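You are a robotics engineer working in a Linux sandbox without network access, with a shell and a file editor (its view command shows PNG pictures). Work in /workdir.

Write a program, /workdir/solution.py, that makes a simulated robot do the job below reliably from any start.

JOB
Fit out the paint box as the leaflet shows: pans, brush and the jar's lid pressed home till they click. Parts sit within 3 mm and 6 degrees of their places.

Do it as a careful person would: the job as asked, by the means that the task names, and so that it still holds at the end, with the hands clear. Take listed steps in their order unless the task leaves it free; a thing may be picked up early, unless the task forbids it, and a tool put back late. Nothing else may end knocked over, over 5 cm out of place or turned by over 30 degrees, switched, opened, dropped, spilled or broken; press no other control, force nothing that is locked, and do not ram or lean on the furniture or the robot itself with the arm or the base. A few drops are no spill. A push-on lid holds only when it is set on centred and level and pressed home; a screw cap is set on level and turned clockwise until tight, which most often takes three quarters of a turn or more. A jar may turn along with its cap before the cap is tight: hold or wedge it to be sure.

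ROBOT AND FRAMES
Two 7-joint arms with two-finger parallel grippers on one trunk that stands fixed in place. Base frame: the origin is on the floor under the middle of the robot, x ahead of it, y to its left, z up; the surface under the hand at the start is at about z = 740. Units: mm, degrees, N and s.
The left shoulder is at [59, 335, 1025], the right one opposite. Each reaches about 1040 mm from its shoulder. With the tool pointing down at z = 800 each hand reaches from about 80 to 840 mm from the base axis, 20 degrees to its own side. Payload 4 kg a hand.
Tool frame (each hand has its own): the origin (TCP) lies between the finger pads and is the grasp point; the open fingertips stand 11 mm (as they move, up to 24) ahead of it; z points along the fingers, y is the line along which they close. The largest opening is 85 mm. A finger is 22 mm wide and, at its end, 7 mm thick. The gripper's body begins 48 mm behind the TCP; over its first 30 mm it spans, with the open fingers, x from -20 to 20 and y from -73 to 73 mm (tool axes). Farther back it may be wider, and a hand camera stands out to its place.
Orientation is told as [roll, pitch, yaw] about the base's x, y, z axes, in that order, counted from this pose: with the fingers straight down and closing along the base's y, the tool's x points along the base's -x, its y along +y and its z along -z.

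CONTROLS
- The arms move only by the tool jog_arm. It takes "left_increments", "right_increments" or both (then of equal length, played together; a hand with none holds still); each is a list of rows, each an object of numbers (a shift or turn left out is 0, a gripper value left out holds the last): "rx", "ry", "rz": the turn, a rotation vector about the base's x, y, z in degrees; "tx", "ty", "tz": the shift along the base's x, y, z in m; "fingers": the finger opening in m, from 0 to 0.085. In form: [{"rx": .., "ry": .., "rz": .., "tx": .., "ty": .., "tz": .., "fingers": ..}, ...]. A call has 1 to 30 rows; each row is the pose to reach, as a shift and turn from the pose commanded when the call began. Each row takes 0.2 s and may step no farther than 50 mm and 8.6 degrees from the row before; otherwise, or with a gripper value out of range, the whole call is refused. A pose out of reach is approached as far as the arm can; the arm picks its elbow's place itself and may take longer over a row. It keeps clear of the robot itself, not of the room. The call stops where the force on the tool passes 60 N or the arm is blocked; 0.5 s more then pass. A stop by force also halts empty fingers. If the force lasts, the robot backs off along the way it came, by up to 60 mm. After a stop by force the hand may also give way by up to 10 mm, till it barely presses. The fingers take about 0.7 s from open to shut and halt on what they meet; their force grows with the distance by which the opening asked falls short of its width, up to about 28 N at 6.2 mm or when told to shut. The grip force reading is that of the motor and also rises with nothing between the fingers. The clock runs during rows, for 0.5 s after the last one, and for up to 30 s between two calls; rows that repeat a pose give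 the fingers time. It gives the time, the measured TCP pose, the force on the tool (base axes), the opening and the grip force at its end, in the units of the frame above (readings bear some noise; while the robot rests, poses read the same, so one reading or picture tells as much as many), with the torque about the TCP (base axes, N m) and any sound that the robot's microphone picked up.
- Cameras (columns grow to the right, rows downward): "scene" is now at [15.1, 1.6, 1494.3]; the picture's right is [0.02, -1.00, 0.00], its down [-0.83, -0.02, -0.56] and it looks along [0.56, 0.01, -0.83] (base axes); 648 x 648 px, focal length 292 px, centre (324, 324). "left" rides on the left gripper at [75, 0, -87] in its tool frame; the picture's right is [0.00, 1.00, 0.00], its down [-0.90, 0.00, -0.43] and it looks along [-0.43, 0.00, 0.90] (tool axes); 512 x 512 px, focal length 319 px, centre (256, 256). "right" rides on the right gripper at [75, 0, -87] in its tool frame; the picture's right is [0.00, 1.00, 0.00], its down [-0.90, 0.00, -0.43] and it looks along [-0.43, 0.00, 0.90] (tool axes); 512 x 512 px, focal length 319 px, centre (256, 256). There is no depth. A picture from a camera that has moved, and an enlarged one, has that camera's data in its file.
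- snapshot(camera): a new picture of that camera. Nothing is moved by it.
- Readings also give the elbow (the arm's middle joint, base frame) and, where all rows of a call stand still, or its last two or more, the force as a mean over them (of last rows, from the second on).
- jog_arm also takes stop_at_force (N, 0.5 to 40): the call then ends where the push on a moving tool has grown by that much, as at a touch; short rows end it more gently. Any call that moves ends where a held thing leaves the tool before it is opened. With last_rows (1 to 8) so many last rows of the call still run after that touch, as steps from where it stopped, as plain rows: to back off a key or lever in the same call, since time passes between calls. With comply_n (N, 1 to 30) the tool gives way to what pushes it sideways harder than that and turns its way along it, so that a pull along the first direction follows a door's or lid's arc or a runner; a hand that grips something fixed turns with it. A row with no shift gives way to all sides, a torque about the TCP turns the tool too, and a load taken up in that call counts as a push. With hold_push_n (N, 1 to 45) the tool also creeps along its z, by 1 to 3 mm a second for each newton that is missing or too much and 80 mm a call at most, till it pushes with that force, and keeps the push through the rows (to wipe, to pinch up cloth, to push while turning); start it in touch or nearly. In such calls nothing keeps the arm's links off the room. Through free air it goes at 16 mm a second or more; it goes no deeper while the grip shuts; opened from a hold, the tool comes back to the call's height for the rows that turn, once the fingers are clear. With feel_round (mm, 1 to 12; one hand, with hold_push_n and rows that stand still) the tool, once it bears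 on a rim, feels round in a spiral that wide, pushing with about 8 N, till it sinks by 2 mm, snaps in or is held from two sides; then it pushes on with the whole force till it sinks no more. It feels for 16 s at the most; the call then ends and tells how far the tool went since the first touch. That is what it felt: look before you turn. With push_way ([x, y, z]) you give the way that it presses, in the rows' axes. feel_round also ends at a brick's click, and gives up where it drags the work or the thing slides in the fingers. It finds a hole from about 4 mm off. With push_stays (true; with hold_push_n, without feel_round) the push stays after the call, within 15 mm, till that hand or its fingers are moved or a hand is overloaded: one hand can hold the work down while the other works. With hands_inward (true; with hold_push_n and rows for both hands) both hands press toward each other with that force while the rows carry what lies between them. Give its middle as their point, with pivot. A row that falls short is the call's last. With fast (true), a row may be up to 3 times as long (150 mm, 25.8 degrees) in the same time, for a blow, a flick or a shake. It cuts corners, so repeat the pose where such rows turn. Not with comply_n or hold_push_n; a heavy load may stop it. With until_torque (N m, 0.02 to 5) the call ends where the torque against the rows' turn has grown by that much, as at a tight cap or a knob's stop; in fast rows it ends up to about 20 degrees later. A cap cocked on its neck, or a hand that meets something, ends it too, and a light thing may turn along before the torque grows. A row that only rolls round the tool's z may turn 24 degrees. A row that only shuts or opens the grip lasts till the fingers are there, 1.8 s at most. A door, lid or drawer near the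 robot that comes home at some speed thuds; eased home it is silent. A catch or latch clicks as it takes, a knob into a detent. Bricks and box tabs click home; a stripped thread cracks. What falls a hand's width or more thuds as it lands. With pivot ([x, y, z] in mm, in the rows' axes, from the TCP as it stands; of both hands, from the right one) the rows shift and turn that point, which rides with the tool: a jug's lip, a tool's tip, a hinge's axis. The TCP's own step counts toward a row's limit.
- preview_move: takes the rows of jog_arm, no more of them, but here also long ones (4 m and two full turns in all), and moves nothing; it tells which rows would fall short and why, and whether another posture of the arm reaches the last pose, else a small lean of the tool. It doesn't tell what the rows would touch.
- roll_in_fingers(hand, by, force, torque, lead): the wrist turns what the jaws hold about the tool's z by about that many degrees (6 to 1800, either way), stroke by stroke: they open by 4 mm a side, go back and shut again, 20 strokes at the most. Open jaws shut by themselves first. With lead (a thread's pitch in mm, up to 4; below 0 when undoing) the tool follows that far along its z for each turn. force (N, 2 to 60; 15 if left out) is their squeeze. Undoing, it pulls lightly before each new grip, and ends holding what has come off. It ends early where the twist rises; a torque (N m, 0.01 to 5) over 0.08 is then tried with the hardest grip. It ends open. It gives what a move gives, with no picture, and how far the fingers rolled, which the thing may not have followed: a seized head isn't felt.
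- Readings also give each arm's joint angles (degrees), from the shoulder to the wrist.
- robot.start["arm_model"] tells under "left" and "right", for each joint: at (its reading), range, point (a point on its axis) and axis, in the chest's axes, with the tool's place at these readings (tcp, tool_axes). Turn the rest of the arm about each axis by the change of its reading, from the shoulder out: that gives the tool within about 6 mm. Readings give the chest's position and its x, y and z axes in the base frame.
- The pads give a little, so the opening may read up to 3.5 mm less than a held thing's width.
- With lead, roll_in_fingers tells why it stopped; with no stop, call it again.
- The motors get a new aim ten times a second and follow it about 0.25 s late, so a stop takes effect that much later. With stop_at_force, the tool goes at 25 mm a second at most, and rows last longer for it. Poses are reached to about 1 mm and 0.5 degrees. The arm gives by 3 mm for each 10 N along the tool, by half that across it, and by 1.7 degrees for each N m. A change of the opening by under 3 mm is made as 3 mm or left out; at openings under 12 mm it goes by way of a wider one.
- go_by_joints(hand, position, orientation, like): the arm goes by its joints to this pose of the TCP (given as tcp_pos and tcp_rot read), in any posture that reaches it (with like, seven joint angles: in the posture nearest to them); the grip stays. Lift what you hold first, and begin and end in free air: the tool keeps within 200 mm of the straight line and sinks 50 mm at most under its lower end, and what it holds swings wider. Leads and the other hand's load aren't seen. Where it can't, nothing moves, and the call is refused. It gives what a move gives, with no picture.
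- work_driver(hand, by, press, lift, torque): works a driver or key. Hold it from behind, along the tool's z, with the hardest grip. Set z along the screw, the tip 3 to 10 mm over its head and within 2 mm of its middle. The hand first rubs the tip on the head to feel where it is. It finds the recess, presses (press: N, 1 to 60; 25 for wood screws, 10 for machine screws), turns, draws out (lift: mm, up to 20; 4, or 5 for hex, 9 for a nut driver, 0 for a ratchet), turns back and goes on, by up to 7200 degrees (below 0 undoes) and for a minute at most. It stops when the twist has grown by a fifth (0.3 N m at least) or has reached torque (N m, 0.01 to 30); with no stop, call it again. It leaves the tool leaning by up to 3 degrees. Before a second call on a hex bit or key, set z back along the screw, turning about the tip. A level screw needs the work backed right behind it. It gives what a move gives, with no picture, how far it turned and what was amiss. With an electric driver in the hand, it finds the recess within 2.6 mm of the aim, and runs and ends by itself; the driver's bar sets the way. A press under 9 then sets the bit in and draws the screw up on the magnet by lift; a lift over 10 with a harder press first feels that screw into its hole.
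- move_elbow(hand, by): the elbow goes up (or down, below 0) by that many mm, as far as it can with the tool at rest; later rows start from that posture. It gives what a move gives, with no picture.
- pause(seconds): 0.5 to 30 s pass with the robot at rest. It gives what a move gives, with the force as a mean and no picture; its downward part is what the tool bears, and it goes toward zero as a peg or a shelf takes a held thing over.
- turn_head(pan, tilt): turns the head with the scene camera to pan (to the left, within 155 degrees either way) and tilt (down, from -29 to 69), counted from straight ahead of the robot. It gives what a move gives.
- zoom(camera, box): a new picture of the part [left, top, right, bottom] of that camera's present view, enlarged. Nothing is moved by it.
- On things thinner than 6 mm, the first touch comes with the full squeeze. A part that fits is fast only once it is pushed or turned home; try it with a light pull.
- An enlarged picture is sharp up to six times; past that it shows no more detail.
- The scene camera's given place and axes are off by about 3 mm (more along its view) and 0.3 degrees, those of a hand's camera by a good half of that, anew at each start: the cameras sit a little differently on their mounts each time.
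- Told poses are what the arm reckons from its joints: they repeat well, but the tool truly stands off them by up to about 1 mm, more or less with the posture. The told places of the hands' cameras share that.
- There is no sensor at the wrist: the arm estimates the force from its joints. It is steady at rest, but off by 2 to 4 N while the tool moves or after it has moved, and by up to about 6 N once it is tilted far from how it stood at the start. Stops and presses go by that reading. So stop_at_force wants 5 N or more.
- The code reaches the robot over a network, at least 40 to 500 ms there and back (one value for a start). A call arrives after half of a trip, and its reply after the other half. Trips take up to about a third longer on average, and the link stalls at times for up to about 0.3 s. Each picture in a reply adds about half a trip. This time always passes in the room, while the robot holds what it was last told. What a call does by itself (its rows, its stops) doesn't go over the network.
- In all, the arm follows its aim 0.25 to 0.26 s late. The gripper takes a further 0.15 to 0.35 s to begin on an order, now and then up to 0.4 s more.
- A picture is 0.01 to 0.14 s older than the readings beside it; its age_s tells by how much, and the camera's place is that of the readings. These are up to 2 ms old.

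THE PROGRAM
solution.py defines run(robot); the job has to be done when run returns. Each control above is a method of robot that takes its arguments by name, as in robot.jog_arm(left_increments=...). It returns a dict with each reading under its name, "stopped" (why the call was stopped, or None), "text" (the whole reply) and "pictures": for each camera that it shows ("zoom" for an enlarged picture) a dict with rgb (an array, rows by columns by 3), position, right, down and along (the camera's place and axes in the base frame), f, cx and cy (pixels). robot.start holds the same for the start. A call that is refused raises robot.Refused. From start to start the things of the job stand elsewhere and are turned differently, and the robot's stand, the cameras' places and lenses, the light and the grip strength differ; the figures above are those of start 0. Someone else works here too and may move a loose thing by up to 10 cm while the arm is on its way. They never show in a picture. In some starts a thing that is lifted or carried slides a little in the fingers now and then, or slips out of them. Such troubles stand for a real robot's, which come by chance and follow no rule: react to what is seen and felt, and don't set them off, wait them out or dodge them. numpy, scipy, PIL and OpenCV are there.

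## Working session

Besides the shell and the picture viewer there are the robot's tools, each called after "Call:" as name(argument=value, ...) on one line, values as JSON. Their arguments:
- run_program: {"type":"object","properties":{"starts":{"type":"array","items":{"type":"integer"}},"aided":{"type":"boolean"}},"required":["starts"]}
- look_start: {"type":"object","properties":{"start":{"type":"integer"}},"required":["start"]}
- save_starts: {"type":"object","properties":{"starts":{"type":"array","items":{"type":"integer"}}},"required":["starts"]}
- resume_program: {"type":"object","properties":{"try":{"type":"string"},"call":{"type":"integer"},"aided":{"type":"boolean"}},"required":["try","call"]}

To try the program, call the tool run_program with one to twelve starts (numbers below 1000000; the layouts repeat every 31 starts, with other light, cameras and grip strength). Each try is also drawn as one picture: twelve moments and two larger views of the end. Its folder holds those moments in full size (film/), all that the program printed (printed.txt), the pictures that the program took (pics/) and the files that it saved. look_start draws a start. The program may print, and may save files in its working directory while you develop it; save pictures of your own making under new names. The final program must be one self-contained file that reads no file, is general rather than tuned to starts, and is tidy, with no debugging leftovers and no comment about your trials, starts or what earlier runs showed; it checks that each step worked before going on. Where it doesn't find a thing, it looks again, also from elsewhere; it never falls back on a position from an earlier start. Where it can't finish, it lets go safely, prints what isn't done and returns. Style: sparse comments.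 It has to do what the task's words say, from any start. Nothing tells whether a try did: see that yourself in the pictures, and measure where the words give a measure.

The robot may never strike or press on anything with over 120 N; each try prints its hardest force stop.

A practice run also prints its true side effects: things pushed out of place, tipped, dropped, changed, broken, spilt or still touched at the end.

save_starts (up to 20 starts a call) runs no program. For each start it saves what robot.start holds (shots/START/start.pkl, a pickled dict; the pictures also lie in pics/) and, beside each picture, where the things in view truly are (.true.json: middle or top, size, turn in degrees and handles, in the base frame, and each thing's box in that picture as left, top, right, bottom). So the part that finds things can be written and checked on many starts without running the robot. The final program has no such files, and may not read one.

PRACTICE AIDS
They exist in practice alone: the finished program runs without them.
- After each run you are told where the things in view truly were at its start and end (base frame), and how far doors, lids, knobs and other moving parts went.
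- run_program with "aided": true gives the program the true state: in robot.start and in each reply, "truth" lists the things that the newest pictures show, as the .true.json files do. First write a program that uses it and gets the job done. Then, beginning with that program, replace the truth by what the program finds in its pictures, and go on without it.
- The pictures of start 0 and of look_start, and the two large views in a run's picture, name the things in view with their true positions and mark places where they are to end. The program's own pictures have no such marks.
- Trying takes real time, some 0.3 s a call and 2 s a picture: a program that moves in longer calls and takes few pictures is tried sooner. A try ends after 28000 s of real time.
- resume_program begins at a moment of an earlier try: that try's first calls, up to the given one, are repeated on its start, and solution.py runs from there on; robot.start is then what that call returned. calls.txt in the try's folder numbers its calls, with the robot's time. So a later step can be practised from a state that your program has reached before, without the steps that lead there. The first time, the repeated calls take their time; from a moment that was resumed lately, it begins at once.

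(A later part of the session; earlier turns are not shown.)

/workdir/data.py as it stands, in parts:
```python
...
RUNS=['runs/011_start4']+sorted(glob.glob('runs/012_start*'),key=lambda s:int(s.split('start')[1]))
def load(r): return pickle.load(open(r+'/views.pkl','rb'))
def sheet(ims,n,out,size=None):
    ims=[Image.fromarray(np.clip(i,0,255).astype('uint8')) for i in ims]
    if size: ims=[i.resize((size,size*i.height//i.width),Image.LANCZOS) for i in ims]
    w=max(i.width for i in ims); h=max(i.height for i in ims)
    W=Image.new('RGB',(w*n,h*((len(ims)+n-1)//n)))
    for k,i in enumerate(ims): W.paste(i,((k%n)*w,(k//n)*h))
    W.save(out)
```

View /workdir/v/a.png

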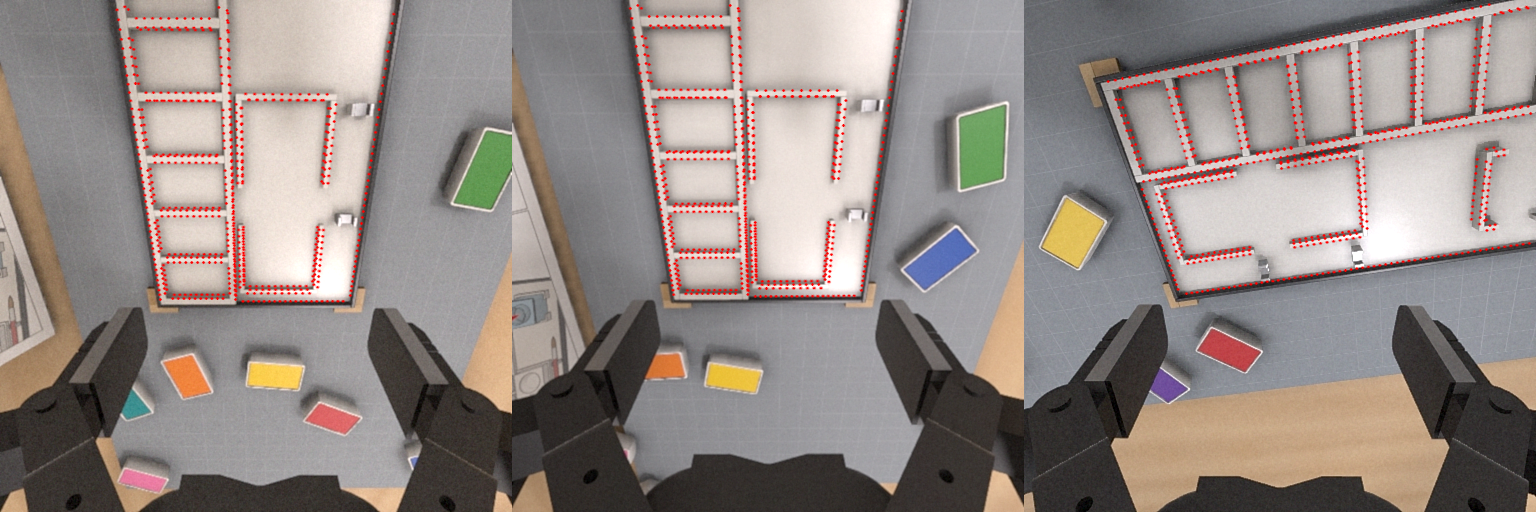

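```bash
cd /workdir && ls -la . src runs | head -80 && cat src/a_geom.py src/b_vision.py
```

```text
.:
total 92
drwxr-xr-x  8 agent agent 4096 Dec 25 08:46 .
drwxr-xr-x 22 root  root  4096 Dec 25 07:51 ..
-rw-r--r--  1 agent agent 3434 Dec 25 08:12 base.py
-rw-r--r--  1 agent agent 4262 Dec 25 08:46 calbox.py
-rw-r--r--  1 agent agent 6705 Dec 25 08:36 collect.py
-rw-r--r--  1 agent agent  593 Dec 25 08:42 data.py
-rw-r--r--  1 agent agent 1082 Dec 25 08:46 dev.py
-rw-r--r--  1 agent agent  283 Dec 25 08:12 dump.py
-rw-r--r--  1 agent agent 5805 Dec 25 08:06 fitbox.py
-rw-r--r--  1 agent agent  307 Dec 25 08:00 mont.py
drwxr-xr-x  2 agent agent 4096 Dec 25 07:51 pics
-rw-r--r--  1 agent agent 2167 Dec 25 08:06 q.pkl
drwxr-xr-x 21 agent agent 4096 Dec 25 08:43 runs
drwxr-xr-x 33 agent agent 4096 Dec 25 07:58 shots
-rw-r--r--  1 agent agent 3609 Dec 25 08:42 solution.py
drwxr-xr-x  2 agent agent 4096 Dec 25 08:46 src
drwxr-xr-x  3 agent agent 4096 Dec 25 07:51 start0
-rw-r--r--  1 agent agent  929 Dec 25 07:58 tab.py
-rw-r--r--  1 agent agent 1266 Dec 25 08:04 tri.py
drwxr-xr-x  2 agent agent 4096 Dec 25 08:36 v

runs:
total 84
drwxr-xr-x 21 agent agent 4096 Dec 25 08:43 .
drwxr-xr-x  8 agent agent 4096 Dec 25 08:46 ..
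drwxr-xr-x  3 agent agent 4096 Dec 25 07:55 002_start1
drwxr-xr-x  4 agent agent 4096 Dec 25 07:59 004_start6
drwxr-xr-x  4 agent agent 4096 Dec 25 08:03 005_start0
drwxr-xr-x  4 agent agent 4096 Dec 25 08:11 006_start0
drwxr-xr-x  4 agent agent 4096 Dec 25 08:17 007_start0
drwxr-xr-x  4 agent agent 4096 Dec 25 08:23 008_start0
drwxr-xr-x  3 agent agent 4096 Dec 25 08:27 009_start0
drwxr-xr-x  4 agent agent 4096 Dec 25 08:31 010_start4
drwxr-xr-x  4 agent agent 4096 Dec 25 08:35 011_start4
drwxr-xr-x  4 agent agent 4096 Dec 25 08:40 012_start13
drwxr-xr-x  4 agent agent 4096 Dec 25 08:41 012_start14
drwxr-xr-x  4 agent agent 4096 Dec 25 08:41 012_start21
drwxr-xr-x  4 agent agent 4096 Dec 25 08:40 012_start25
drwxr-xr-x  4 agent agent 4096 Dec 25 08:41 012_start26
drwxr-xr-x  4 agent agent 4096 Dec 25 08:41 012_start28
drwxr-xr-x  4 agent agent 4096 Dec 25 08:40 012_start30
drwxr-xr-x  4 agent agent 4096 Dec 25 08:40 012_start7
drwxr-xr-x  4 agent agent 4096 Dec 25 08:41 012_start9
drwxr-xr-x  3 agent agent 4096 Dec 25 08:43 013_start7

src:
total 20
drwxr-xr-x 2 agent agent 4096 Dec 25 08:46 .
drwxr-xr-x 8 agent agent 4096 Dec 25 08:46 ..
-rw-r--r-- 1 agent agent 2316 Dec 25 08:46 a_geom.py
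-rw-r--r-- 1 agent agent 7286 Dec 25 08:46 b_vision.py
"""Fits out the paint box as its leaflet shows. Lengths are in mm, angles in degrees."""
import itertools
import math
from dataclasses import dataclass

import cv2
import numpy as np
from scipy import ndimage
from scipy.optimize import least_squares
from scipy.spatial.transform import Rotation


# ---------------------------------------------------------------- geometry

def shift(x=0.0, y=0.0, z=0.0):
    pose = np.eye(4)
    pose[:3, 3] = x, y, z
    return pose


def twist(v):
    """The pose for a shift v[:3] and a rotation vector v[3:]."""
    pose = shift(*v[:3])
    pose[:3, :3] = Rotation.from_rotvec(v[3:], degrees=True).as_matrix()
    return pose


def untwist(pose):
    return np.r_[pose[:3, 3], Rotation.from_matrix(pose[:3, :3]).as_rotvec(degrees=True)]


def turn(x=0.0, y=0.0, z=0.0):
    return twist([0, 0, 0, x, y, z])


def apply(pose, points):
    return np.asarray(points, float) @ pose[:3, :3].T + pose[:3, 3]


def yaw_of(pose):
    return math.degrees(math.atan2(pose[1, 0] - pose[0, 1], pose[0, 0] + pose[1, 1]))


def tilt_of(pose):
    return math.degrees(math.acos(min(1.0, pose[2, 2])))


def level(pose):
    return shift(*pose[:3, 3]) @ turn(z=yaw_of(pose))


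def apart(a, b):
    return norm(a[:2, 3] - b[:2, 3])


inv, norm = np.linalg.inv, np.linalg.norm


@dataclass
class Solid:
    """A cuboid that spans low to high in the frame of pose."""
    pose: np.ndarray
    low: tuple
    high: tuple

    def moved(self, pose):
        return Solid(pose @ self.pose, self.low, self.high)

    def corners(self):
        return apply(self.pose, list(itertools.product(*zip(self.low, self.high))))

    def distance(self, points):
        local = apply(inv(self.pose), points)
        out = np.maximum(self.low - local, local - self.high)
        return norm(out.clip(0), axis=-1) + out.max(-1).clip(None, 0)

    def hides(self, points, eye, margin):
        back = inv(self.pose)
        local = apply(back, points)
        way = apply(back, eye) - local + 1e-9
        a, b = (np.subtract(self.low, margin) - local) / way, (np.add(self.high, margin) - local) / way
        return np.minimum(a, b).max(1).clip(0) < np.maximum(a, b).min(1).clip(None, 1)


def cuboid(xs, ys, zs):
    low, high = zip(sorted(xs), sorted(ys), sorted(zs))
    return Solid(np.eye(4), low, high)


# ---------------------------------------------------------------- pictures and edge fitting

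class View:
    def __init__(self, picture, mount=np.eye(4)):
        self.rgb = picture["rgb"].astype(np.float32)
        self.told = shift(*picture["position"])
        axes = np.column_stack([picture[k] for k in ("right", "down", "along")])
        self.told[:3, :3] = Rotation.from_matrix(axes).as_matrix()
        self.pose = self.told @ mount
        self.eye = self.pose[:3, 3]
        self.f, self.centre = picture["f"], np.array([picture["cx"], picture["cy"]]) - 0.5

    def project(self, points):
        local = apply(inv(self.pose), points)
        return local[..., :2] / local[..., 2:].clip(1) * self.f + self.centre

    def onto(self, pixels, plane):
        """Where pixels lie in the xy plane of a frame, in that frame."""
        camera = inv(plane) @ self.pose
        rays = np.insert((np.asarray(pixels, float) - self.centre) / self.f, 2, 1, axis=-1) @ camera[:3, :3].T
        return camera[:3, 3] - rays * camera[2, 3] / rays[..., 2:]

    def inside(self, pixels, margin=2):
        return ((pixels > margin) & (pixels < len(self.rgb) - 1 - margin)).all(-1)

    def sample(self, pixels):
        x, y = np.float32(pixels[..., 0]), np.float32(pixels[..., 1])
        return cv2.remap(self.rgb, x, y, cv2.INTER_LINEAR, borderMode=cv2.BORDER_REPLICATE)


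GREY = np.full(3, 1 / 3)
UP = (0, 0, 1)
ANY = (0, 0, 0)


def edge(a, b, faces=UP, inner=ANY, tint=GREY, gap=1.5):
    """Samples of a straight edge, as rows of point, direction, faces, inner and tint.

    The edge shows where the direction `faces` points to the camera. Its signal is tint . rgb,
    which is higher on the side of `inner`, or changes either way if that is ANY.
    """
    a, b = np.array(a, float), np.array(b, float)
    count = max(2, int(norm(b - a) / gap))
    return np.array([[a + (b - a) * t, (b - a) / norm(b - a), faces, inner, tint]
                     for t in (np.arange(count) + 0.5) / count])


def ring(radius, z, y=0.0, faces=None, sign=0, tint=GREY, count=60):
    rows = []
    for a in np.arange(count) * 2 * math.pi / count:
        out = np.array([math.cos(a), math.sin(a), 0])
        rows.append([radius * out + (0, y, z), np.cross(UP, out), UP if faces is None else faces * out,
                     -sign * out, tint])
    return np.array(rows)


def outline(hx, hy, z, faces=None, sign=0, tint=GREY, corner=2.0, gap=1.5):
    """The four sides of a rectangle; faces is 1 or -1 for sides that show from without or within."""
    rows = []
    for out, far, half in (((1, 0, 0), hx, hy), ((-1, 0, 0), hx, hy), ((0, 1, 0), hy, hx), ((0, -1, 0), hy, hx)):
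        out = np.array(out, float)
        middle, along = far * out + (0, 0, z), np.cross(UP, out) * (half - corner)
        rows.append(edge(middle - along, middle + along, UP if faces is None else faces * out, -sign * out, tint, gap))
    return np.concatenate(rows)


class EdgeScan:
    """The picture's gradients across those edges of a model that show at a pose."""

    def __init__(self, view, edges, pose, solids, blockers, span):
        eye = apply(inv(pose), view.eye)
        edges = edges[((eye - edges[:, 0]) * edges[:, 2]).sum(1) > 0]
        edges = edges[view.inside(view.project(apply(pose, edges[:, 0])), 4)]
        for solid in solids:
            edges = edges[~solid.hides(edges[:, 0], eye, -0.3)]
        for solid in blockers:
            edges = edges[~solid.hides(apply(pose, edges[:, 0]), view.eye, 1.5)]
        if len(edges) < 20:
            raise NotSeen("too few edges show")
        self.points, along, _, inner, tint = edges.transpose(1, 0, 2)
        self.pixels = view.project(apply(pose, self.points))

        def motion(step):
            return view.project(apply(pose, self.points + step)) - self.pixels

        tangent = motion(0.1 * along)
        tangent /= norm(tangent, axis=1, keepdims=True)
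        self.normal = tangent[:, ::-1] * (1, -1)
        self.jacobian = np.column_stack([(motion(apply(twist(0.01 * e), self.points) - self.points) * self.normal).sum(1)
                                         for e in np.eye(6)]) * 100
        self.scale = view.f / np.median(norm(self.points - eye, axis=1))
        self.offsets = np.arange(-(reach := math.ceil(span * self.scale) + 4), reach + 0.1, 0.5)
        line = self.pixels[:, None] + self.normal[:, None] * self.offsets[:, None]
        rgb = sum(view.sample(line + k * tangent[:, None]) for k in (-1.5, 0, 1.5)) / 3
        slope = 2 * ndimage.gaussian_filter1d((rgb * tint[:, None]).sum(2), 2, order=1, mode="nearest")
        slope /= ndimage.uniform_filter1d(rgb.mean(2), 17) + 15
        sign = np.sign((motion(0.1 * inner) * self.normal).sum(1))[:, None] * inner.any(1)[:, None]
        self.slope = np.where(sign == 0, abs(slope), (sign * slope).clip(0))

    def search(self, steps):
        """The twist among steps that lays most of the model on edges, and its score."""
        strength = self.slope / (self.slope + 0.03)
        strength = ndimage.maximum_filter1d(strength, 1 + 2 * round(0.8 * self.scale))
        index = np.rint((steps @ self.jacobian.T - self.offsets[0]) * 2).astype(int).clip(0, len(self.offsets) - 1)
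        scores = strength[np.arange(len(strength)), index].mean(1)
        return steps[scores.argmax()], scores.max()

    def nearest(self, width):
        """Each sample's offset to the likeliest edge within about width pixels, and its weight."""
        left, mid, right = self.slope[:, :-2], self.slope[:, 1:-1], self.slope[:, 2:]
        likely = (mid > left) * (mid >= right) * mid / (mid + 0.1) * np.exp(-0.5 * (self.offsets[1:-1] / width) ** 2)
        rows, best = np.arange(len(mid)), likely.argmax(1)
        a, b, c = left[rows, best], mid[rows, best], right[rows, best]
        offset = self.offsets[best + 1] + (0.25 * (a - c) / (a - 2 * b + c - 1e-9)).clip(-0.5, 0.5)
        return offset, (likely.max(1) > 1e-3) * b ** 2 / (b ** 2 + 0.015 ** 2)


class NotSeen(Exception):
    pass


def grid(*reaches):
    """Twists on a grid, from (reach, step) for each of the six freedoms or 0 for a fixed one."""
    axes = [np.arange(-r[0], r[0] + 1e-6, r[1]) if r else [0.0] for r in reaches]
    return np.array(list(itertools.product(*axes)))


def refine(view, edges, pose, sigma, solids=(), blockers=(), prior=None, spans=(1.5, 1.0, 0.6, 0.4, 0.3)):
    """Fits a model's edges to a picture; gives the pose and the share of them that were found."""
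    prior = pose if prior is None else prior
    stiffness = np.diag(1 / np.square(sigma))
    for span in spans:
        scan = EdgeScan(view, edges, pose, solids, blockers, 2 * span)
        width = max(span * scan.scale, 1.2)
        offset, weight = scan.nearest(width)
        away, step = untwist(inv(prior) @ pose), np.zeros(6)
        for soft in np.geomspace(2 * width, max(0.7, 0.4 * width), 6):
            w = weight / (1 + ((offset - scan.jacobian @ step) / soft) ** 2) ** 2 * min(1, 60 / len(weight))
            a = scan.jacobian.T * w
            step = np.linalg.solve(a @ scan.jacobian + stiffness, a @ offset - stiffness @ away)
        pose = pose @ twist(step)
    found = (abs(offset - scan.jacobian @ step) < max(1.0, 0.25 * scan.scale)) & (weight > 0.3)
    return pose, found.mean()
```

```bash
cd /workdir && cat dev.py data.py calbox.py base.py collect.py
```

```text
import glob
def source(): return ''.join(open(f).read() for f in sorted(glob.glob('/workdir/src/[a-z]_*.py')))
exec(compile(source(),'sol','exec'),globals())
from data import *
np.set_printoptions(precision=2,suppress=True,linewidth=170)
def overlay(view,edges,pose,solids=(),blockers=(),im=None,col=(255,0,0)):
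    if im is None: im=(np.clip(view.rgb/np.percentile(view.rgb,99.5),0,1)**.8*255).astype('uint8').copy()
    try: sc=EdgeScan(view,edges,pose,solids,blockers,1)
    except NotSeen: return im
    for u in sc.pixels: cv2.circle(im,tuple((u*16).astype(int)),12,col,-1,cv2.LINE_AA,4)
    return im
def told(p):
    T=shift(*p['tcp']);T[:3,:3]=Rotation.from_euler('xyz',p['rot'],degrees=True).as_matrix()@np.diag([-1.,1,-1]);return T
def tipz(w): return 11+57.15*(math.sqrt(1-(w/114.3-.0932)**2)-.7598)
def fingers(T,w):
    t=tipz(w);L=[cuboid((-24,24),(-75,75),(-120,-44))]
    for s in(-1,1): L+=[cuboid((-11,11),(s*w/2,s*(w/2+8)),(t-20,t)),cuboid((-14,14),(s*w/2,s*(w/2+16)),(t-40,t-20)),cuboid((-20,20),(s*(w/2-10),s*75),(-50,t-40))]
    return [x.moved(T) for x in L]
import pickle,glob,numpy as np
from PIL import Image
RUNS=['runs/011_start4']+sorted(glob.glob('runs/012_start*'),key=lambda s:int(s.split('start')[1]))
def load(r): return pickle.load(open(r+'/views.pkl','rb'))
def sheet(ims,n,out,size=None):
    ims=[Image.fromarray(np.clip(i,0,255).astype('uint8')) for i in ims]
    if size: ims=[i.resize((size,size*i.height//i.width),Image.LANCZOS) for i in ims]
    w=max(i.width for i in ims); h=max(i.height for i in ims)
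    W=Image.new('RGB',(w*n,h*((len(ims)+n-1)//n)))
    for k,i in enumerate(ims): W.paste(i,((k%n)*w,(k//n)*h))
    W.save(out)
from dev import *
Q=dict(floor=4,rim=7.5,rx=69.5,ry=135.5,ox=72,oy=138,cx=42.1,cix=22.9,cw=4,ciy=14.4,cz=10,pitch=32.8,fy=135,jx=-25,jy=-94,ji=21.4,jw=3,jz=14,jg=12,dx=-15,dy=61.7,dix=24.4,diy=60.4,dw=3,dz=10,dg=12)
def model(q):
    f=q['floor'];E=[];S=[]
    def add(e,T=np.eye(4)):
        e=e.copy();e[:,0]=apply(T,e[:,0]);E.append(e)
    def wall(a,b,out,z,n):
        a=np.array(a,float);b=np.array(b,float);g=np.linalg.norm(b-a)/(n+.5)
        add(edge([*a,z],[*b,z],gap=g));add(edge([*a,f],[*b,f],out,gap=g))
    for i in range(8):
        y=(i-3.5)*q['pitch']
        for s in(-1,1):
            wall((q['cx']+s*q['cix'],y-12),(q['cx']+s*q['cix'],y+12),(-s,0,0),q['cz'],6)
            wall((q['cx']-20,y+s*q['ciy']),(q['cx']+20,y+s*q['ciy']),(0,-s,0),q['cz'],10)
    for i in range(9):
        y=(i-4)*q['pitch'];h=q['pitch']/2-q['ciy'];S.append(cuboid((q['cx']-q['cix'],q['cx']+q['cix']),(y-h,y+h),(0,q['cz'])))
    for s in(-1,1): S.append(cuboid((q['cx']+s*q['cix'],q['cx']+s*(q['cix']+q['cw'])),(-q['fy'],q['fy']),(0,q['cz'])))
    x=q['cx']-q['cix']-q['cw'];wall((x,-132),(x,132),(-1,0,0),q['cz'],66)
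    x=q['cx']+q['cix']+q['cw'];add(edge((x,-132,q['cz']),(x,132,q['cz']),inner=(-1,0,0),gap=4))
    for x,y,ix,iy,w,z,g,n in((q['jx'],q['jy'],q['ji'],q['ji'],q['jw'],q['jz'],q['jg'],2),(q['dx'],q['dy'],q['dix'],q['diy'],q['dw'],q['dz'],q['dg'],11)):
        for s in(-1,1):
            S.append(cuboid((x-ix-w,x+ix+w),(y+s*iy,y+s*(iy+w)),(0,z)))
            wall((x-ix+2,y+s*iy),(x+ix-2,y+s*iy),(0,-s,0),z,10);wall((x-ix,y+s*(iy+w)),(x+ix,y+s*(iy+w)),(0,s,0),z,10)
            for t in(-1,1):
                S.append(cuboid((x+t*ix,x+t*(ix+w)),(y+s*g,y+s*iy),(0,z)))
                wall((x+t*ix,y+s*(g+1)),(x+t*ix,y+s*(iy-2)),(-t,0,0),z,n);wall((x+t*(ix+w),y+s*(g+1)),(x+t*(ix+w),y+s*iy),(t,0,0),z,n)
    for a,b,o in(((-q['rx'],-132),(-q['rx'],132),(1,0,0)),((-66,q['ry']),(12,q['ry']),(0,-1,0)),((-66,-q['ry']),(12,-q['ry']),(0,1,0))):
        o=np.array(o);g=np.linalg.norm(np.subtract(a,b))/(66.5 if o[0] else 20.5)
        add(edge([*a,f],[*b,f],o,o,gap=g));add(edge([*a,q['rim']],[*b,q['rim']],-o,o,gap=g))
    return np.concatenate(E),S
if __name__=='__main__':
    E,S=model(Q);items=[];ims=[]
    for r in RUNS+['runs/005_start0']:
        V=load(r)
        B=np.array([t['centre'] for t in V['scene']['truth'] if t['name']=='paint box'][0])-[0,0,7] if 'scene' in V else np.array([643,-90,746.])
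        for k in V:
            if not(k.startswith('box_') or k in('a','b','c','d','e','a0','b0','e0','e1')): continue
            if k.startswith('box_left') and r[-2:] in('t7','25'): continue
            v=View(V[k]);T=shift(*B)
            if 'tcp' in V[k]: bl=fingers(told(V[k]),85)
            else: bl=fingers(v.told@inv(np.array([[0,-.9025,-.4308,75],[1,0,0,0],[0,-.4308,.9025,-87],[0,0,0,1]])),85)
            st,sc=EdgeScan(v,E,T,S,bl,10).search(grid((6,.75),(6,.75),(4.5,1.5),0,0,0))
            T2,ql=refine(v,E,T@twist(st),[5,5,5,1,1,1],S,bl);items.append([v,T2,bl])
            print(r[-4:],k,st[:3],round(sc,2),untwist(inv(T)@T2),round(ql,2)) if r[-2:] in('t4','25','t0') else 0
    N=[n for n in Q if n not in('ox','oy','pitch','cx','jy','cz','fy','jg','dg')]+['jy'];q=dict(Q)
    for it in range(4):
        E,S=model(q);D=[(model(dict(q,**{n:q[n]+.01}))[0][:,0]-E[:,0])*100 for n in N];H=np.eye(len(N))*.3;g=np.zeros(len(N))
        from scipy.spatial import cKDTree
        tree=cKDTree(E[:,0])
        for I in items:
            v,T,bl=I;T,ql=refine(v,E,T,[5,5,5,1,1,1],S,bl,spans=(.6,.4,.3));I[1]=T
            sc=EdgeScan(v,E,T,S,bl,2);off,w=sc.nearest(max(1.5,(.7 if it<2 else .4)*sc.scale));idx=tree.query(sc.points)[1]
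            Jq=np.column_stack([(sc.jacobian[:,:3]*d[idx]).sum(1) for d in D]);w=w/(1+(off/(2 if it<2 else 1))**2)**2
            Jp=sc.jacobian;A=(Jp.T*w)@Jp+np.eye(6)*1e-3;C=(Jq.T*w)@Jp
            H+=(Jq.T*w)@Jq-C@np.linalg.solve(A,C.T);g+=(Jq.T*w)@off-C@np.linalg.solve(A,(Jp.T*w)@off)
        d=np.linalg.solve(H,g)
        for n,x in zip(N,d): q[n]+=x
    print({n:round(float(q[n]),2) for n in q});E,S=model(q)
    print('quality',np.array([refine(v,E,T,[5,5,5,1,1,1],S,bl)[1] for v,T,bl in items]))
    sheet([overlay(v,E,T,S,bl) for v,T,bl in [items[i] for i in(1,10,29)]],3,'v/a.png')
import math
import numpy as np
import cv2
from scipy.spatial.transform import Rotation as Rot

DOWN = np.diag([-1.0, 1.0, -1.0])


def pose_rot(rpy):
    return Rot.from_euler("xyz", rpy, degrees=True)


class Bot:
    def __init__(self, robot):
        self.robot = robot
        self.last = robot.start
        self.cmd = {h: (np.array(robot.start[h + "_tcp_pos"], float), pose_rot(robot.start[h + "_tcp_rot"])) for h in ("left", "right")}

    def rows(self, h, pts, step=45, ang=8, fingers=None):
        p0, r0 = self.cmd[h]
        rows = []
        p, r = p0, r0
        for q, s in pts:
            q = np.array(q, float)
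            rv = (s * r.inv()).as_rotvec()
            n = max(1, math.ceil(np.linalg.norm(q - p) / step), math.ceil(np.degrees(np.linalg.norm(rv)) / ang))
            for i in range(1, n + 1):
                rows.append((p + (q - p) * i / n, Rot.from_rotvec(rv * i / n) * r))
            p, r = q, s
        return rows

    def go(self, h, p, rpy=None, fingers=None, step=45, **kw):
        r = self.cmd[h][1] if rpy is None else pose_rot(rpy)
        rows = self.rows(h, [(p, r)], step=step)
        while rows:
            part, rows = rows[:30], rows[30:]
            p0, r0 = self.cmd[h]
            out = []
            for q, s in part:
                d = (q - p0) / 1000
                v = (s * r0.inv()).as_rotvec(degrees=True)
                row = dict(tx=d[0], ty=d[1], tz=d[2], rx=v[0], ry=v[1], rz=v[2])
                if fingers is not None:
                    row["fingers"] = fingers / 1000
                out.append({k: float(x) for k, x in row.items()})
            self.last = self.robot.jog_arm(**{h + "_increments": out}, **kw)
            self.cmd[h] = part[-1]
            if self.last["stopped"]:
                self.cmd[h] = (np.array(self.last[h + "_tcp_pos"], float), pose_rot(self.last[h + "_tcp_rot"]))
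                break
        return self.last


import pickle
np.set_printoptions(precision=2, suppress=True)
OUT = {}

def proj(p, X):
    v = np.array(X, float) - p["position"]
    return p["cx"] + p["f"] * v @ p["right"] / (v @ p["along"]), p["cy"] + p["f"] * v @ p["down"] / (v @ p["along"])

def tip(w):
    return 11 + 57.15 * (math.sqrt(1 - (w / 114.3 - 0.0932) ** 2) - 0.7598)

def shot(b, h, name, box=None):
    r = b.robot.snapshot(camera=h) if box is None else b.robot.zoom(camera=h, box=box)
    p = r["pictures"][h if box is None else "zoom"]
    OUT[name] = dict(p, tcp=b.last[h + "_tcp_pos"], rot=b.last[h + "_tcp_rot"], opening=b.last[h + "_opening"], truth=r.get("truth"))
    pickle.dump(OUT, open("views.pkl", "wb"))

def say(b, h, tag):
    r = b.last
    extra = [l for l in r["text"].split("\n") if not l.startswith(("left_", "right_", "chest", "head", "t:", h + " joints"))]
    print(tag, "t", r["t"], r[h + "_tcp_pos"], r[h + "_tcp_rot"], "err", np.array(r[h + "_tcp_pos"]) - b.cmd[h][0], "F", r[h + "_force"], "op", r[h + "_opening"], r[h + "_grasp_force"], str(r["stopped"])[:20], [e[:150] for e in extra if not e.startswith("stopped")])

def grip(b, h, w):
    b.last = b.robot.jog_arm(**{h + "_increments": [dict(fingers=w / 1000)]})

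def sync(b, h):
    b.cmd[h] = (np.array(b.last[h + "_tcp_pos"], float), pose_rot(b.last[h + "_tcp_rot"]))

def near(name, key, P):
    t = min([t for t in OUT[key]["truth"] if t["name"] == name], key=lambda t: np.linalg.norm(np.array(t["centre"]) - P))
    return np.array(t["centre"]), t["yaw"]
import math
import numpy as np
import cv2
from scipy.spatial.transform import Rotation as Rot

DOWN = np.diag([-1.0, 1.0, -1.0])


def pose_rot(rpy):
    return Rot.from_euler("xyz", rpy, degrees=True)


class Bot:
    def __init__(self, robot):
        self.robot = robot
        self.last = robot.start
        self.cmd = {h: (np.array(robot.start[h + "_tcp_pos"], float), pose_rot(robot.start[h + "_tcp_rot"])) for h in ("left", "right")}

    def rows(self, h, pts, step=45, ang=8, fingers=None):
        p0, r0 = self.cmd[h]
        rows = []
        p, r = p0, r0
        for q, s in pts:
            q = np.array(q, float)
            rv = (s * r.inv()).as_rotvec()
            n = max(1, math.ceil(np.linalg.norm(q - p) / step), math.ceil(np.degrees(np.linalg.norm(rv)) / ang))
            for i in range(1, n + 1):
                rows.append((p + (q - p) * i / n, Rot.from_rotvec(rv * i / n) * r))
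            p, r = q, s
        return rows

    def go(self, h, p, rpy=None, fingers=None, step=45, **kw):
        r = self.cmd[h][1] if rpy is None else pose_rot(rpy)
        rows = self.rows(h, [(p, r)], step=step)
        while rows:
            part, rows = rows[:30], rows[30:]
            p0, r0 = self.cmd[h]
            out = []
            for q, s in part:
                d = (q - p0) / 1000
                v = (s * r0.inv()).as_rotvec(degrees=True)
                row = dict(tx=d[0], ty=d[1], tz=d[2], rx=v[0], ry=v[1], rz=v[2])
                if fingers is not None:
                    row["fingers"] = fingers / 1000
                out.append({k: float(x) for k, x in row.items()})
            self.last = self.robot.jog_arm(**{h + "_increments": out}, **kw)
            self.cmd[h] = part[-1]
            if self.last["stopped"]:
                self.cmd[h] = (np.array(self.last[h + "_tcp_pos"], float), pose_rot(self.last[h + "_tcp_rot"]))
                break
        return self.last


import pickle
np.set_printoptions(precision=2, suppress=True)
OUT = {}

def proj(p, X):
    v = np.array(X, float) - p["position"]
    return p["cx"] + p["f"] * v @ p["right"] / (v @ p["along"]), p["cy"] + p["f"] * v @ p["down"] / (v @ p["along"])

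def tip(w):
    return 11 + 57.15 * (math.sqrt(1 - (w / 114.3 - 0.0932) ** 2) - 0.7598)

def shot(b, h, name, box=None):
    r = b.robot.snapshot(camera=h) if box is None else b.robot.zoom(camera=h, box=box)
    p = r["pictures"][h if box is None else "zoom"]
    OUT[name] = dict(p, tcp=b.last[h + "_tcp_pos"], rot=b.last[h + "_tcp_rot"], opening=b.last[h + "_opening"], truth=r.get("truth"))
    pickle.dump(OUT, open("views.pkl", "wb"))

def say(b, h, tag):
    r = b.last
    extra = [l for l in r["text"].split("\n") if not l.startswith(("left_", "right_", "chest", "head", "t:", h + " joints"))]
    print(tag, "t", r["t"], r[h + "_tcp_pos"], r[h + "_tcp_rot"], "err", np.array(r[h + "_tcp_pos"]) - b.cmd[h][0], "F", r[h + "_force"], "op", r[h + "_opening"], r[h + "_grasp_force"], str(r["stopped"])[:20], [e[:150] for e in extra if not e.startswith("stopped")])

def grip(b, h, w):
    b.last = b.robot.jog_arm(**{h + "_increments": [dict(fingers=w / 1000)]})

def sync(b, h):
    b.cmd[h] = (np.array(b.last[h + "_tcp_pos"], float), pose_rot(b.last[h + "_tcp_rot"]))

def near(name, key, P):
    t = min([t for t in OUT[key]["truth"] if t["name"] == name], key=lambda t: np.linalg.norm(np.array(t["centre"]) - P))
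    return np.array(t["centre"]), t["yaw"]

def keep(name, p, **kw):
    OUT[name] = dict(p, **kw)

def run(robot):
    b = Bot(robot)
    b.go("left", [420, 500, 950], [0, 0, 90])
    b.go("right", [420, -500, 950], [0, 0, -90])
    r = robot.turn_head(pan=0, tilt=48)
    r = robot.snapshot(camera="scene"); p = r["pictures"]["scene"]; T = r["truth"]
    T = T + [t for t in robot.start["truth"] if not any(u["name"] == t["name"] and np.linalg.norm(np.subtract(u["centre"], t["centre"])) < 5 for u in T)]
    keep("scene", p, truth=T)
    for name, X, w in (("sl", [630, 290, 750], 720), ("sr", [630, -290, 750], 720), ("leaf", [880, 0, 860], 700)):
        if name == "leaf":
            B = np.array([t["centre"] for t in T if t["name"] == "paint box"][0]); X = B + [220, 0, 90]; w = 560
        u, v = proj(p, X); s = w / 2 * p["f"] / ((np.array(X) - p["position"]) @ p["along"])
        r = robot.zoom(camera="scene", box=[int(u - s), int(v - s), int(u - s) + int(2 * s), int(v - s) + int(2 * s)])
        keep(name, r["pictures"]["zoom"], truth=T)
    def hand(h, name, X=None, w=128):
        if X is None:
            r = robot.snapshot(camera=h); p = r["pictures"][h]; hand.p = p
        else:
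            u, v = proj(hand.p, X); u = int(min(max(u - w / 2, 0), 512 - w)); v = int(min(max(v - w / 2, 0), 512 - w))
            r = robot.zoom(camera=h, box=[u, v, u + w, v + w]); p = r["pictures"]["zoom"]
        keep(name, p, truth=r["truth"], hand=h, tcp=b.last[h + "_tcp_pos"], rot=b.last[h + "_tcp_rot"])
        return r["truth"]
    def reachable(h, X):
        S = np.array([59, 335 if h == "left" else -335, 1025]); X = np.array(X, float)
        m = math.sqrt(715 ** 2 - (X[2] + 310 - 1025) ** 2); d = X[:2] - S[:2]; n = np.linalg.norm(d)
        if n > m: X[:2] = S[:2] + d * m / n
        return X
    for h, s in (("left", 1), ("right", -1)):
        for k, yaw in enumerate((20, 90, 170)):
            a = math.radians(yaw * s)
            b.go(h, reachable(h, B + [30 * math.cos(a), 50 * s + 30 * math.sin(a), 110]), [0, 0, yaw * s]); hand(h, f"box_{h}{k}")
        if h == "left":
            things = sorted([t for t in T if t["name"] == "paint pan"], key=lambda t: -t["tilt"])[:3]
        else:
            things = [t for t in T if t["name"] in ("water jar", "jar lid", "mixing dish", "travel brush")]
        for k, t in enumerate(things):
            P = np.array(t["centre"]); yaw = t["yaw"] + (0 if h == "left" or t["name"] == "water jar" else 0)
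            yaw = (yaw * s - 25) % 180 + 25
            b.go(h, b.cmd[h][0], [0, 0, 100 * s])
            b.go(h, reachable(h, P + [0, 0, 175]), [0, 0, yaw * s], fingers=85); tr = hand(h, f"hi_{h}{k}")
            c = [u for u in tr if u["name"] == t["name"]]
            if c: P = np.array(min(c, key=lambda u: np.linalg.norm(np.array(u["centre"]) - P))["centre"])
            b.go(h, reachable(h, P + [0, 0, 70]), fingers=62); hand(h, f"lo_{h}{k}")
            hand(h, f"zo_{h}{k}", P + [0, 0, 5], {"paint pan": 140, "mixing dish": 300, "travel brush": 400}.get(t["name"], 160))
            OUT[f"zo_{h}{k}"]["target"] = (t["name"], P)
        if h == "left":
            b.go(h, b.cmd[h][0] + [0, 0, 60], [0, 0, 100 * s])
            b.go("left", [420, 500, 950], [0, 0, 90], fingers=85)
    pickle.dump(OUT, open("views.pkl", "wb"))
```

View /workdir/start0/pics/000_scene.png

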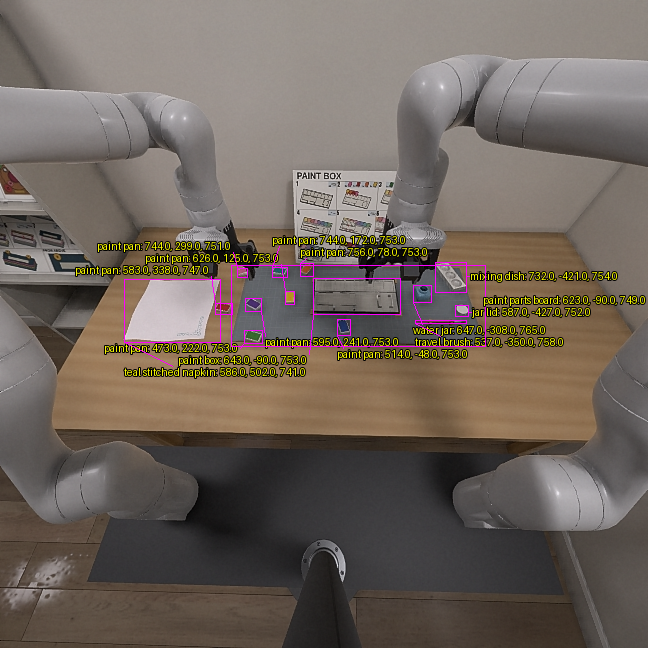

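```bash
cd /workdir && cat > t1.py <<'E'
from data import *
V=load(RUNS[0]);V2=load(RUNS[3])
sheet([V['sl']['rgb'],V['sr']['rgb'],V['leaf']['rgb'],V2['sl']['rgb'],V2['sr']['rgb'],V2['leaf']['rgb']],3,'v/a.png')
sheet([V[k]['rgb'] for k in ('zo_left0','zo_left1','zo_left2','zo_right0','zo_right1','zo_right2','zo_right3','box_left1','box_right1')],3,'v/b.png')
print(V['scene']['truth'])
E
python3 t1.py; python3 calbox.py 2>&1 | grep floor
```

```text
[{'name': 'mixing dish', 'centre': [728.0, -286.0, 754.0], 'size': [120.0, 48.0, 16.0], 'yaw': -59.0, 'tilt': 0, 'foot_top_z': [746.0, 762.0]}, {'name': 'water jar', 'centre': [645.0, -150.0, 765.0], 'size': [42.0, 42.0, 39.0], 'yaw': 19.0, 'tilt': 0, 'foot_top_z': [746.0, 785.0]}, {'name': 'paint pan', 'centre': [628.0, 261.0, 753.0], 'size': [28.0, 45.0, 14.0], 'yaw': -96.0, 'tilt': 0, 'foot_top_z': [746.0, 760.0]}, {'name': 'paint pan', 'centre': [698.0, 262.0, 753.0], 'size': [28.0, 45.0, 14.0], 'yaw': 18.0, 'tilt': 0, 'foot_top_z': [746.0, 760.0]}, {'name': 'paint pan', 'centre': [576.0, 312.0, 753.0], 'size': [28.0, 45.0, 14.0], 'yaw': -116.0, 'tilt': 0, 'foot_top_z': [746.0, 760.0]}, {'name': 'paint pan', 'centre': [755.0, 401.0, 753.0], 'size': [28.0, 45.0, 14.0], 'yaw': -115.0, 'tilt': 0, 'foot_top_z': [746.0, 760.0]}, {'name': 'paint pan', 'centre': [475.0, 306.0, 753.0], 'size': [28.0, 45.0, 14.0], 'yaw': -135.0, 'tilt': 0, 'foot_top_z': [746.0, 760.0]}, {'name': 'paint pan', 'centre': [477.0, 381.0, 753.0], 'size': [28.0, 45.0, 14.0], 'yaw': 23.0, 'tilt': 0, 'foot_top_z': [746.0, 760.0]}, {'name': 'paint pan', 'centre': [752.0, 288.0, 753.0], 'size': [28.0, 45.0, 14.0], 'yaw': -157.0, 'tilt': 0, 'foot_top_z': [746.0, 760.0]}, {'name': 'paint pan', 'centre': [507.0, 99.0, 753.0], 'size': [28.0, 45.0, 14.0], 'yaw':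 170.0, 'tilt': 0, 'foot_top_z': [746.0, 760.0]}, {'name': 'jar lid', 'centre': [632.0, -309.0, 752.0], 'size': [36.0, 36.0, 13.0], 'yaw': 63.0, 'tilt': 0, 'foot_top_z': [746.0, 759.0]}, {'name': 'travel brush', 'centre': [537.0, -200.0, 758.0], 'size': [160.0, 7.0, 7.0], 'yaw': -90.0, 'tilt': 15, 'foot_top_z': [754.0, 763.0]}, {'name': 'teal stitched napkin', 'centre': [586.0, 652.0, 741.0], 'corners': [[462.0, 768.0, 741.0], [471.0, 524.0, 743.0], [718.0, 531.0, 741.0], [709.0, 775.0, 742.0]], 'top_z': 743.0, 'own_corners': [[718.0, 531.0, 741.0], [709.0, 775.0, 742.0], [462.0, 768.0, 741.0], [471.0, 524.0, 743.0]], 'lies_open': 1.0}, {'name': 'paint parts board', 'centre': [623.0, 60.0, 749.0], 'size': [760.0, 320.0, 18.0], 'yaw': -90.0, 'tilt': 0, 'foot_top_z': [740.0, 758.0]}, {'name': 'paint box', 'centre': [643.0, 60.0, 753.0], 'size': [276.0, 144.0, 14.0], 'yaw': -90.0, 'tilt': 0, 'foot_top_z': [746.0, 760.0]}, {'name': 'paint box leaflet', 'centre': [901.0, 21.0, 873.0], 'size': [420.0, 193.0, 265.0], 'yaw': -90.0, 'tilt': 0, 'foot_top_z': [740.0, 1005.0]}]
{'floor': 5.01, 'rim': 8.17, 'rx': 68.8, 'ry': 134.9, 'ox': 72.0, 'oy': 138.0, 'cx': 42.1, 'cix': 22.94, 'cw': 3.96, 'ciy': 14.47, 'cz': 10.0, 'pitch': 32.8, 'fy': 135.0, 'jx': -25.5, 'jy': -94.31, 'ji': 21.33, 'jw': 2.96, 'jz': 14.3, 'jg': 12.0, 'dx': -15.53, 'dy': 61.63, 'dix': 24.51, 'diy': 60.29, 'dw': 2.86, 'dz': 10.11, 'dg': 12.0}
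```

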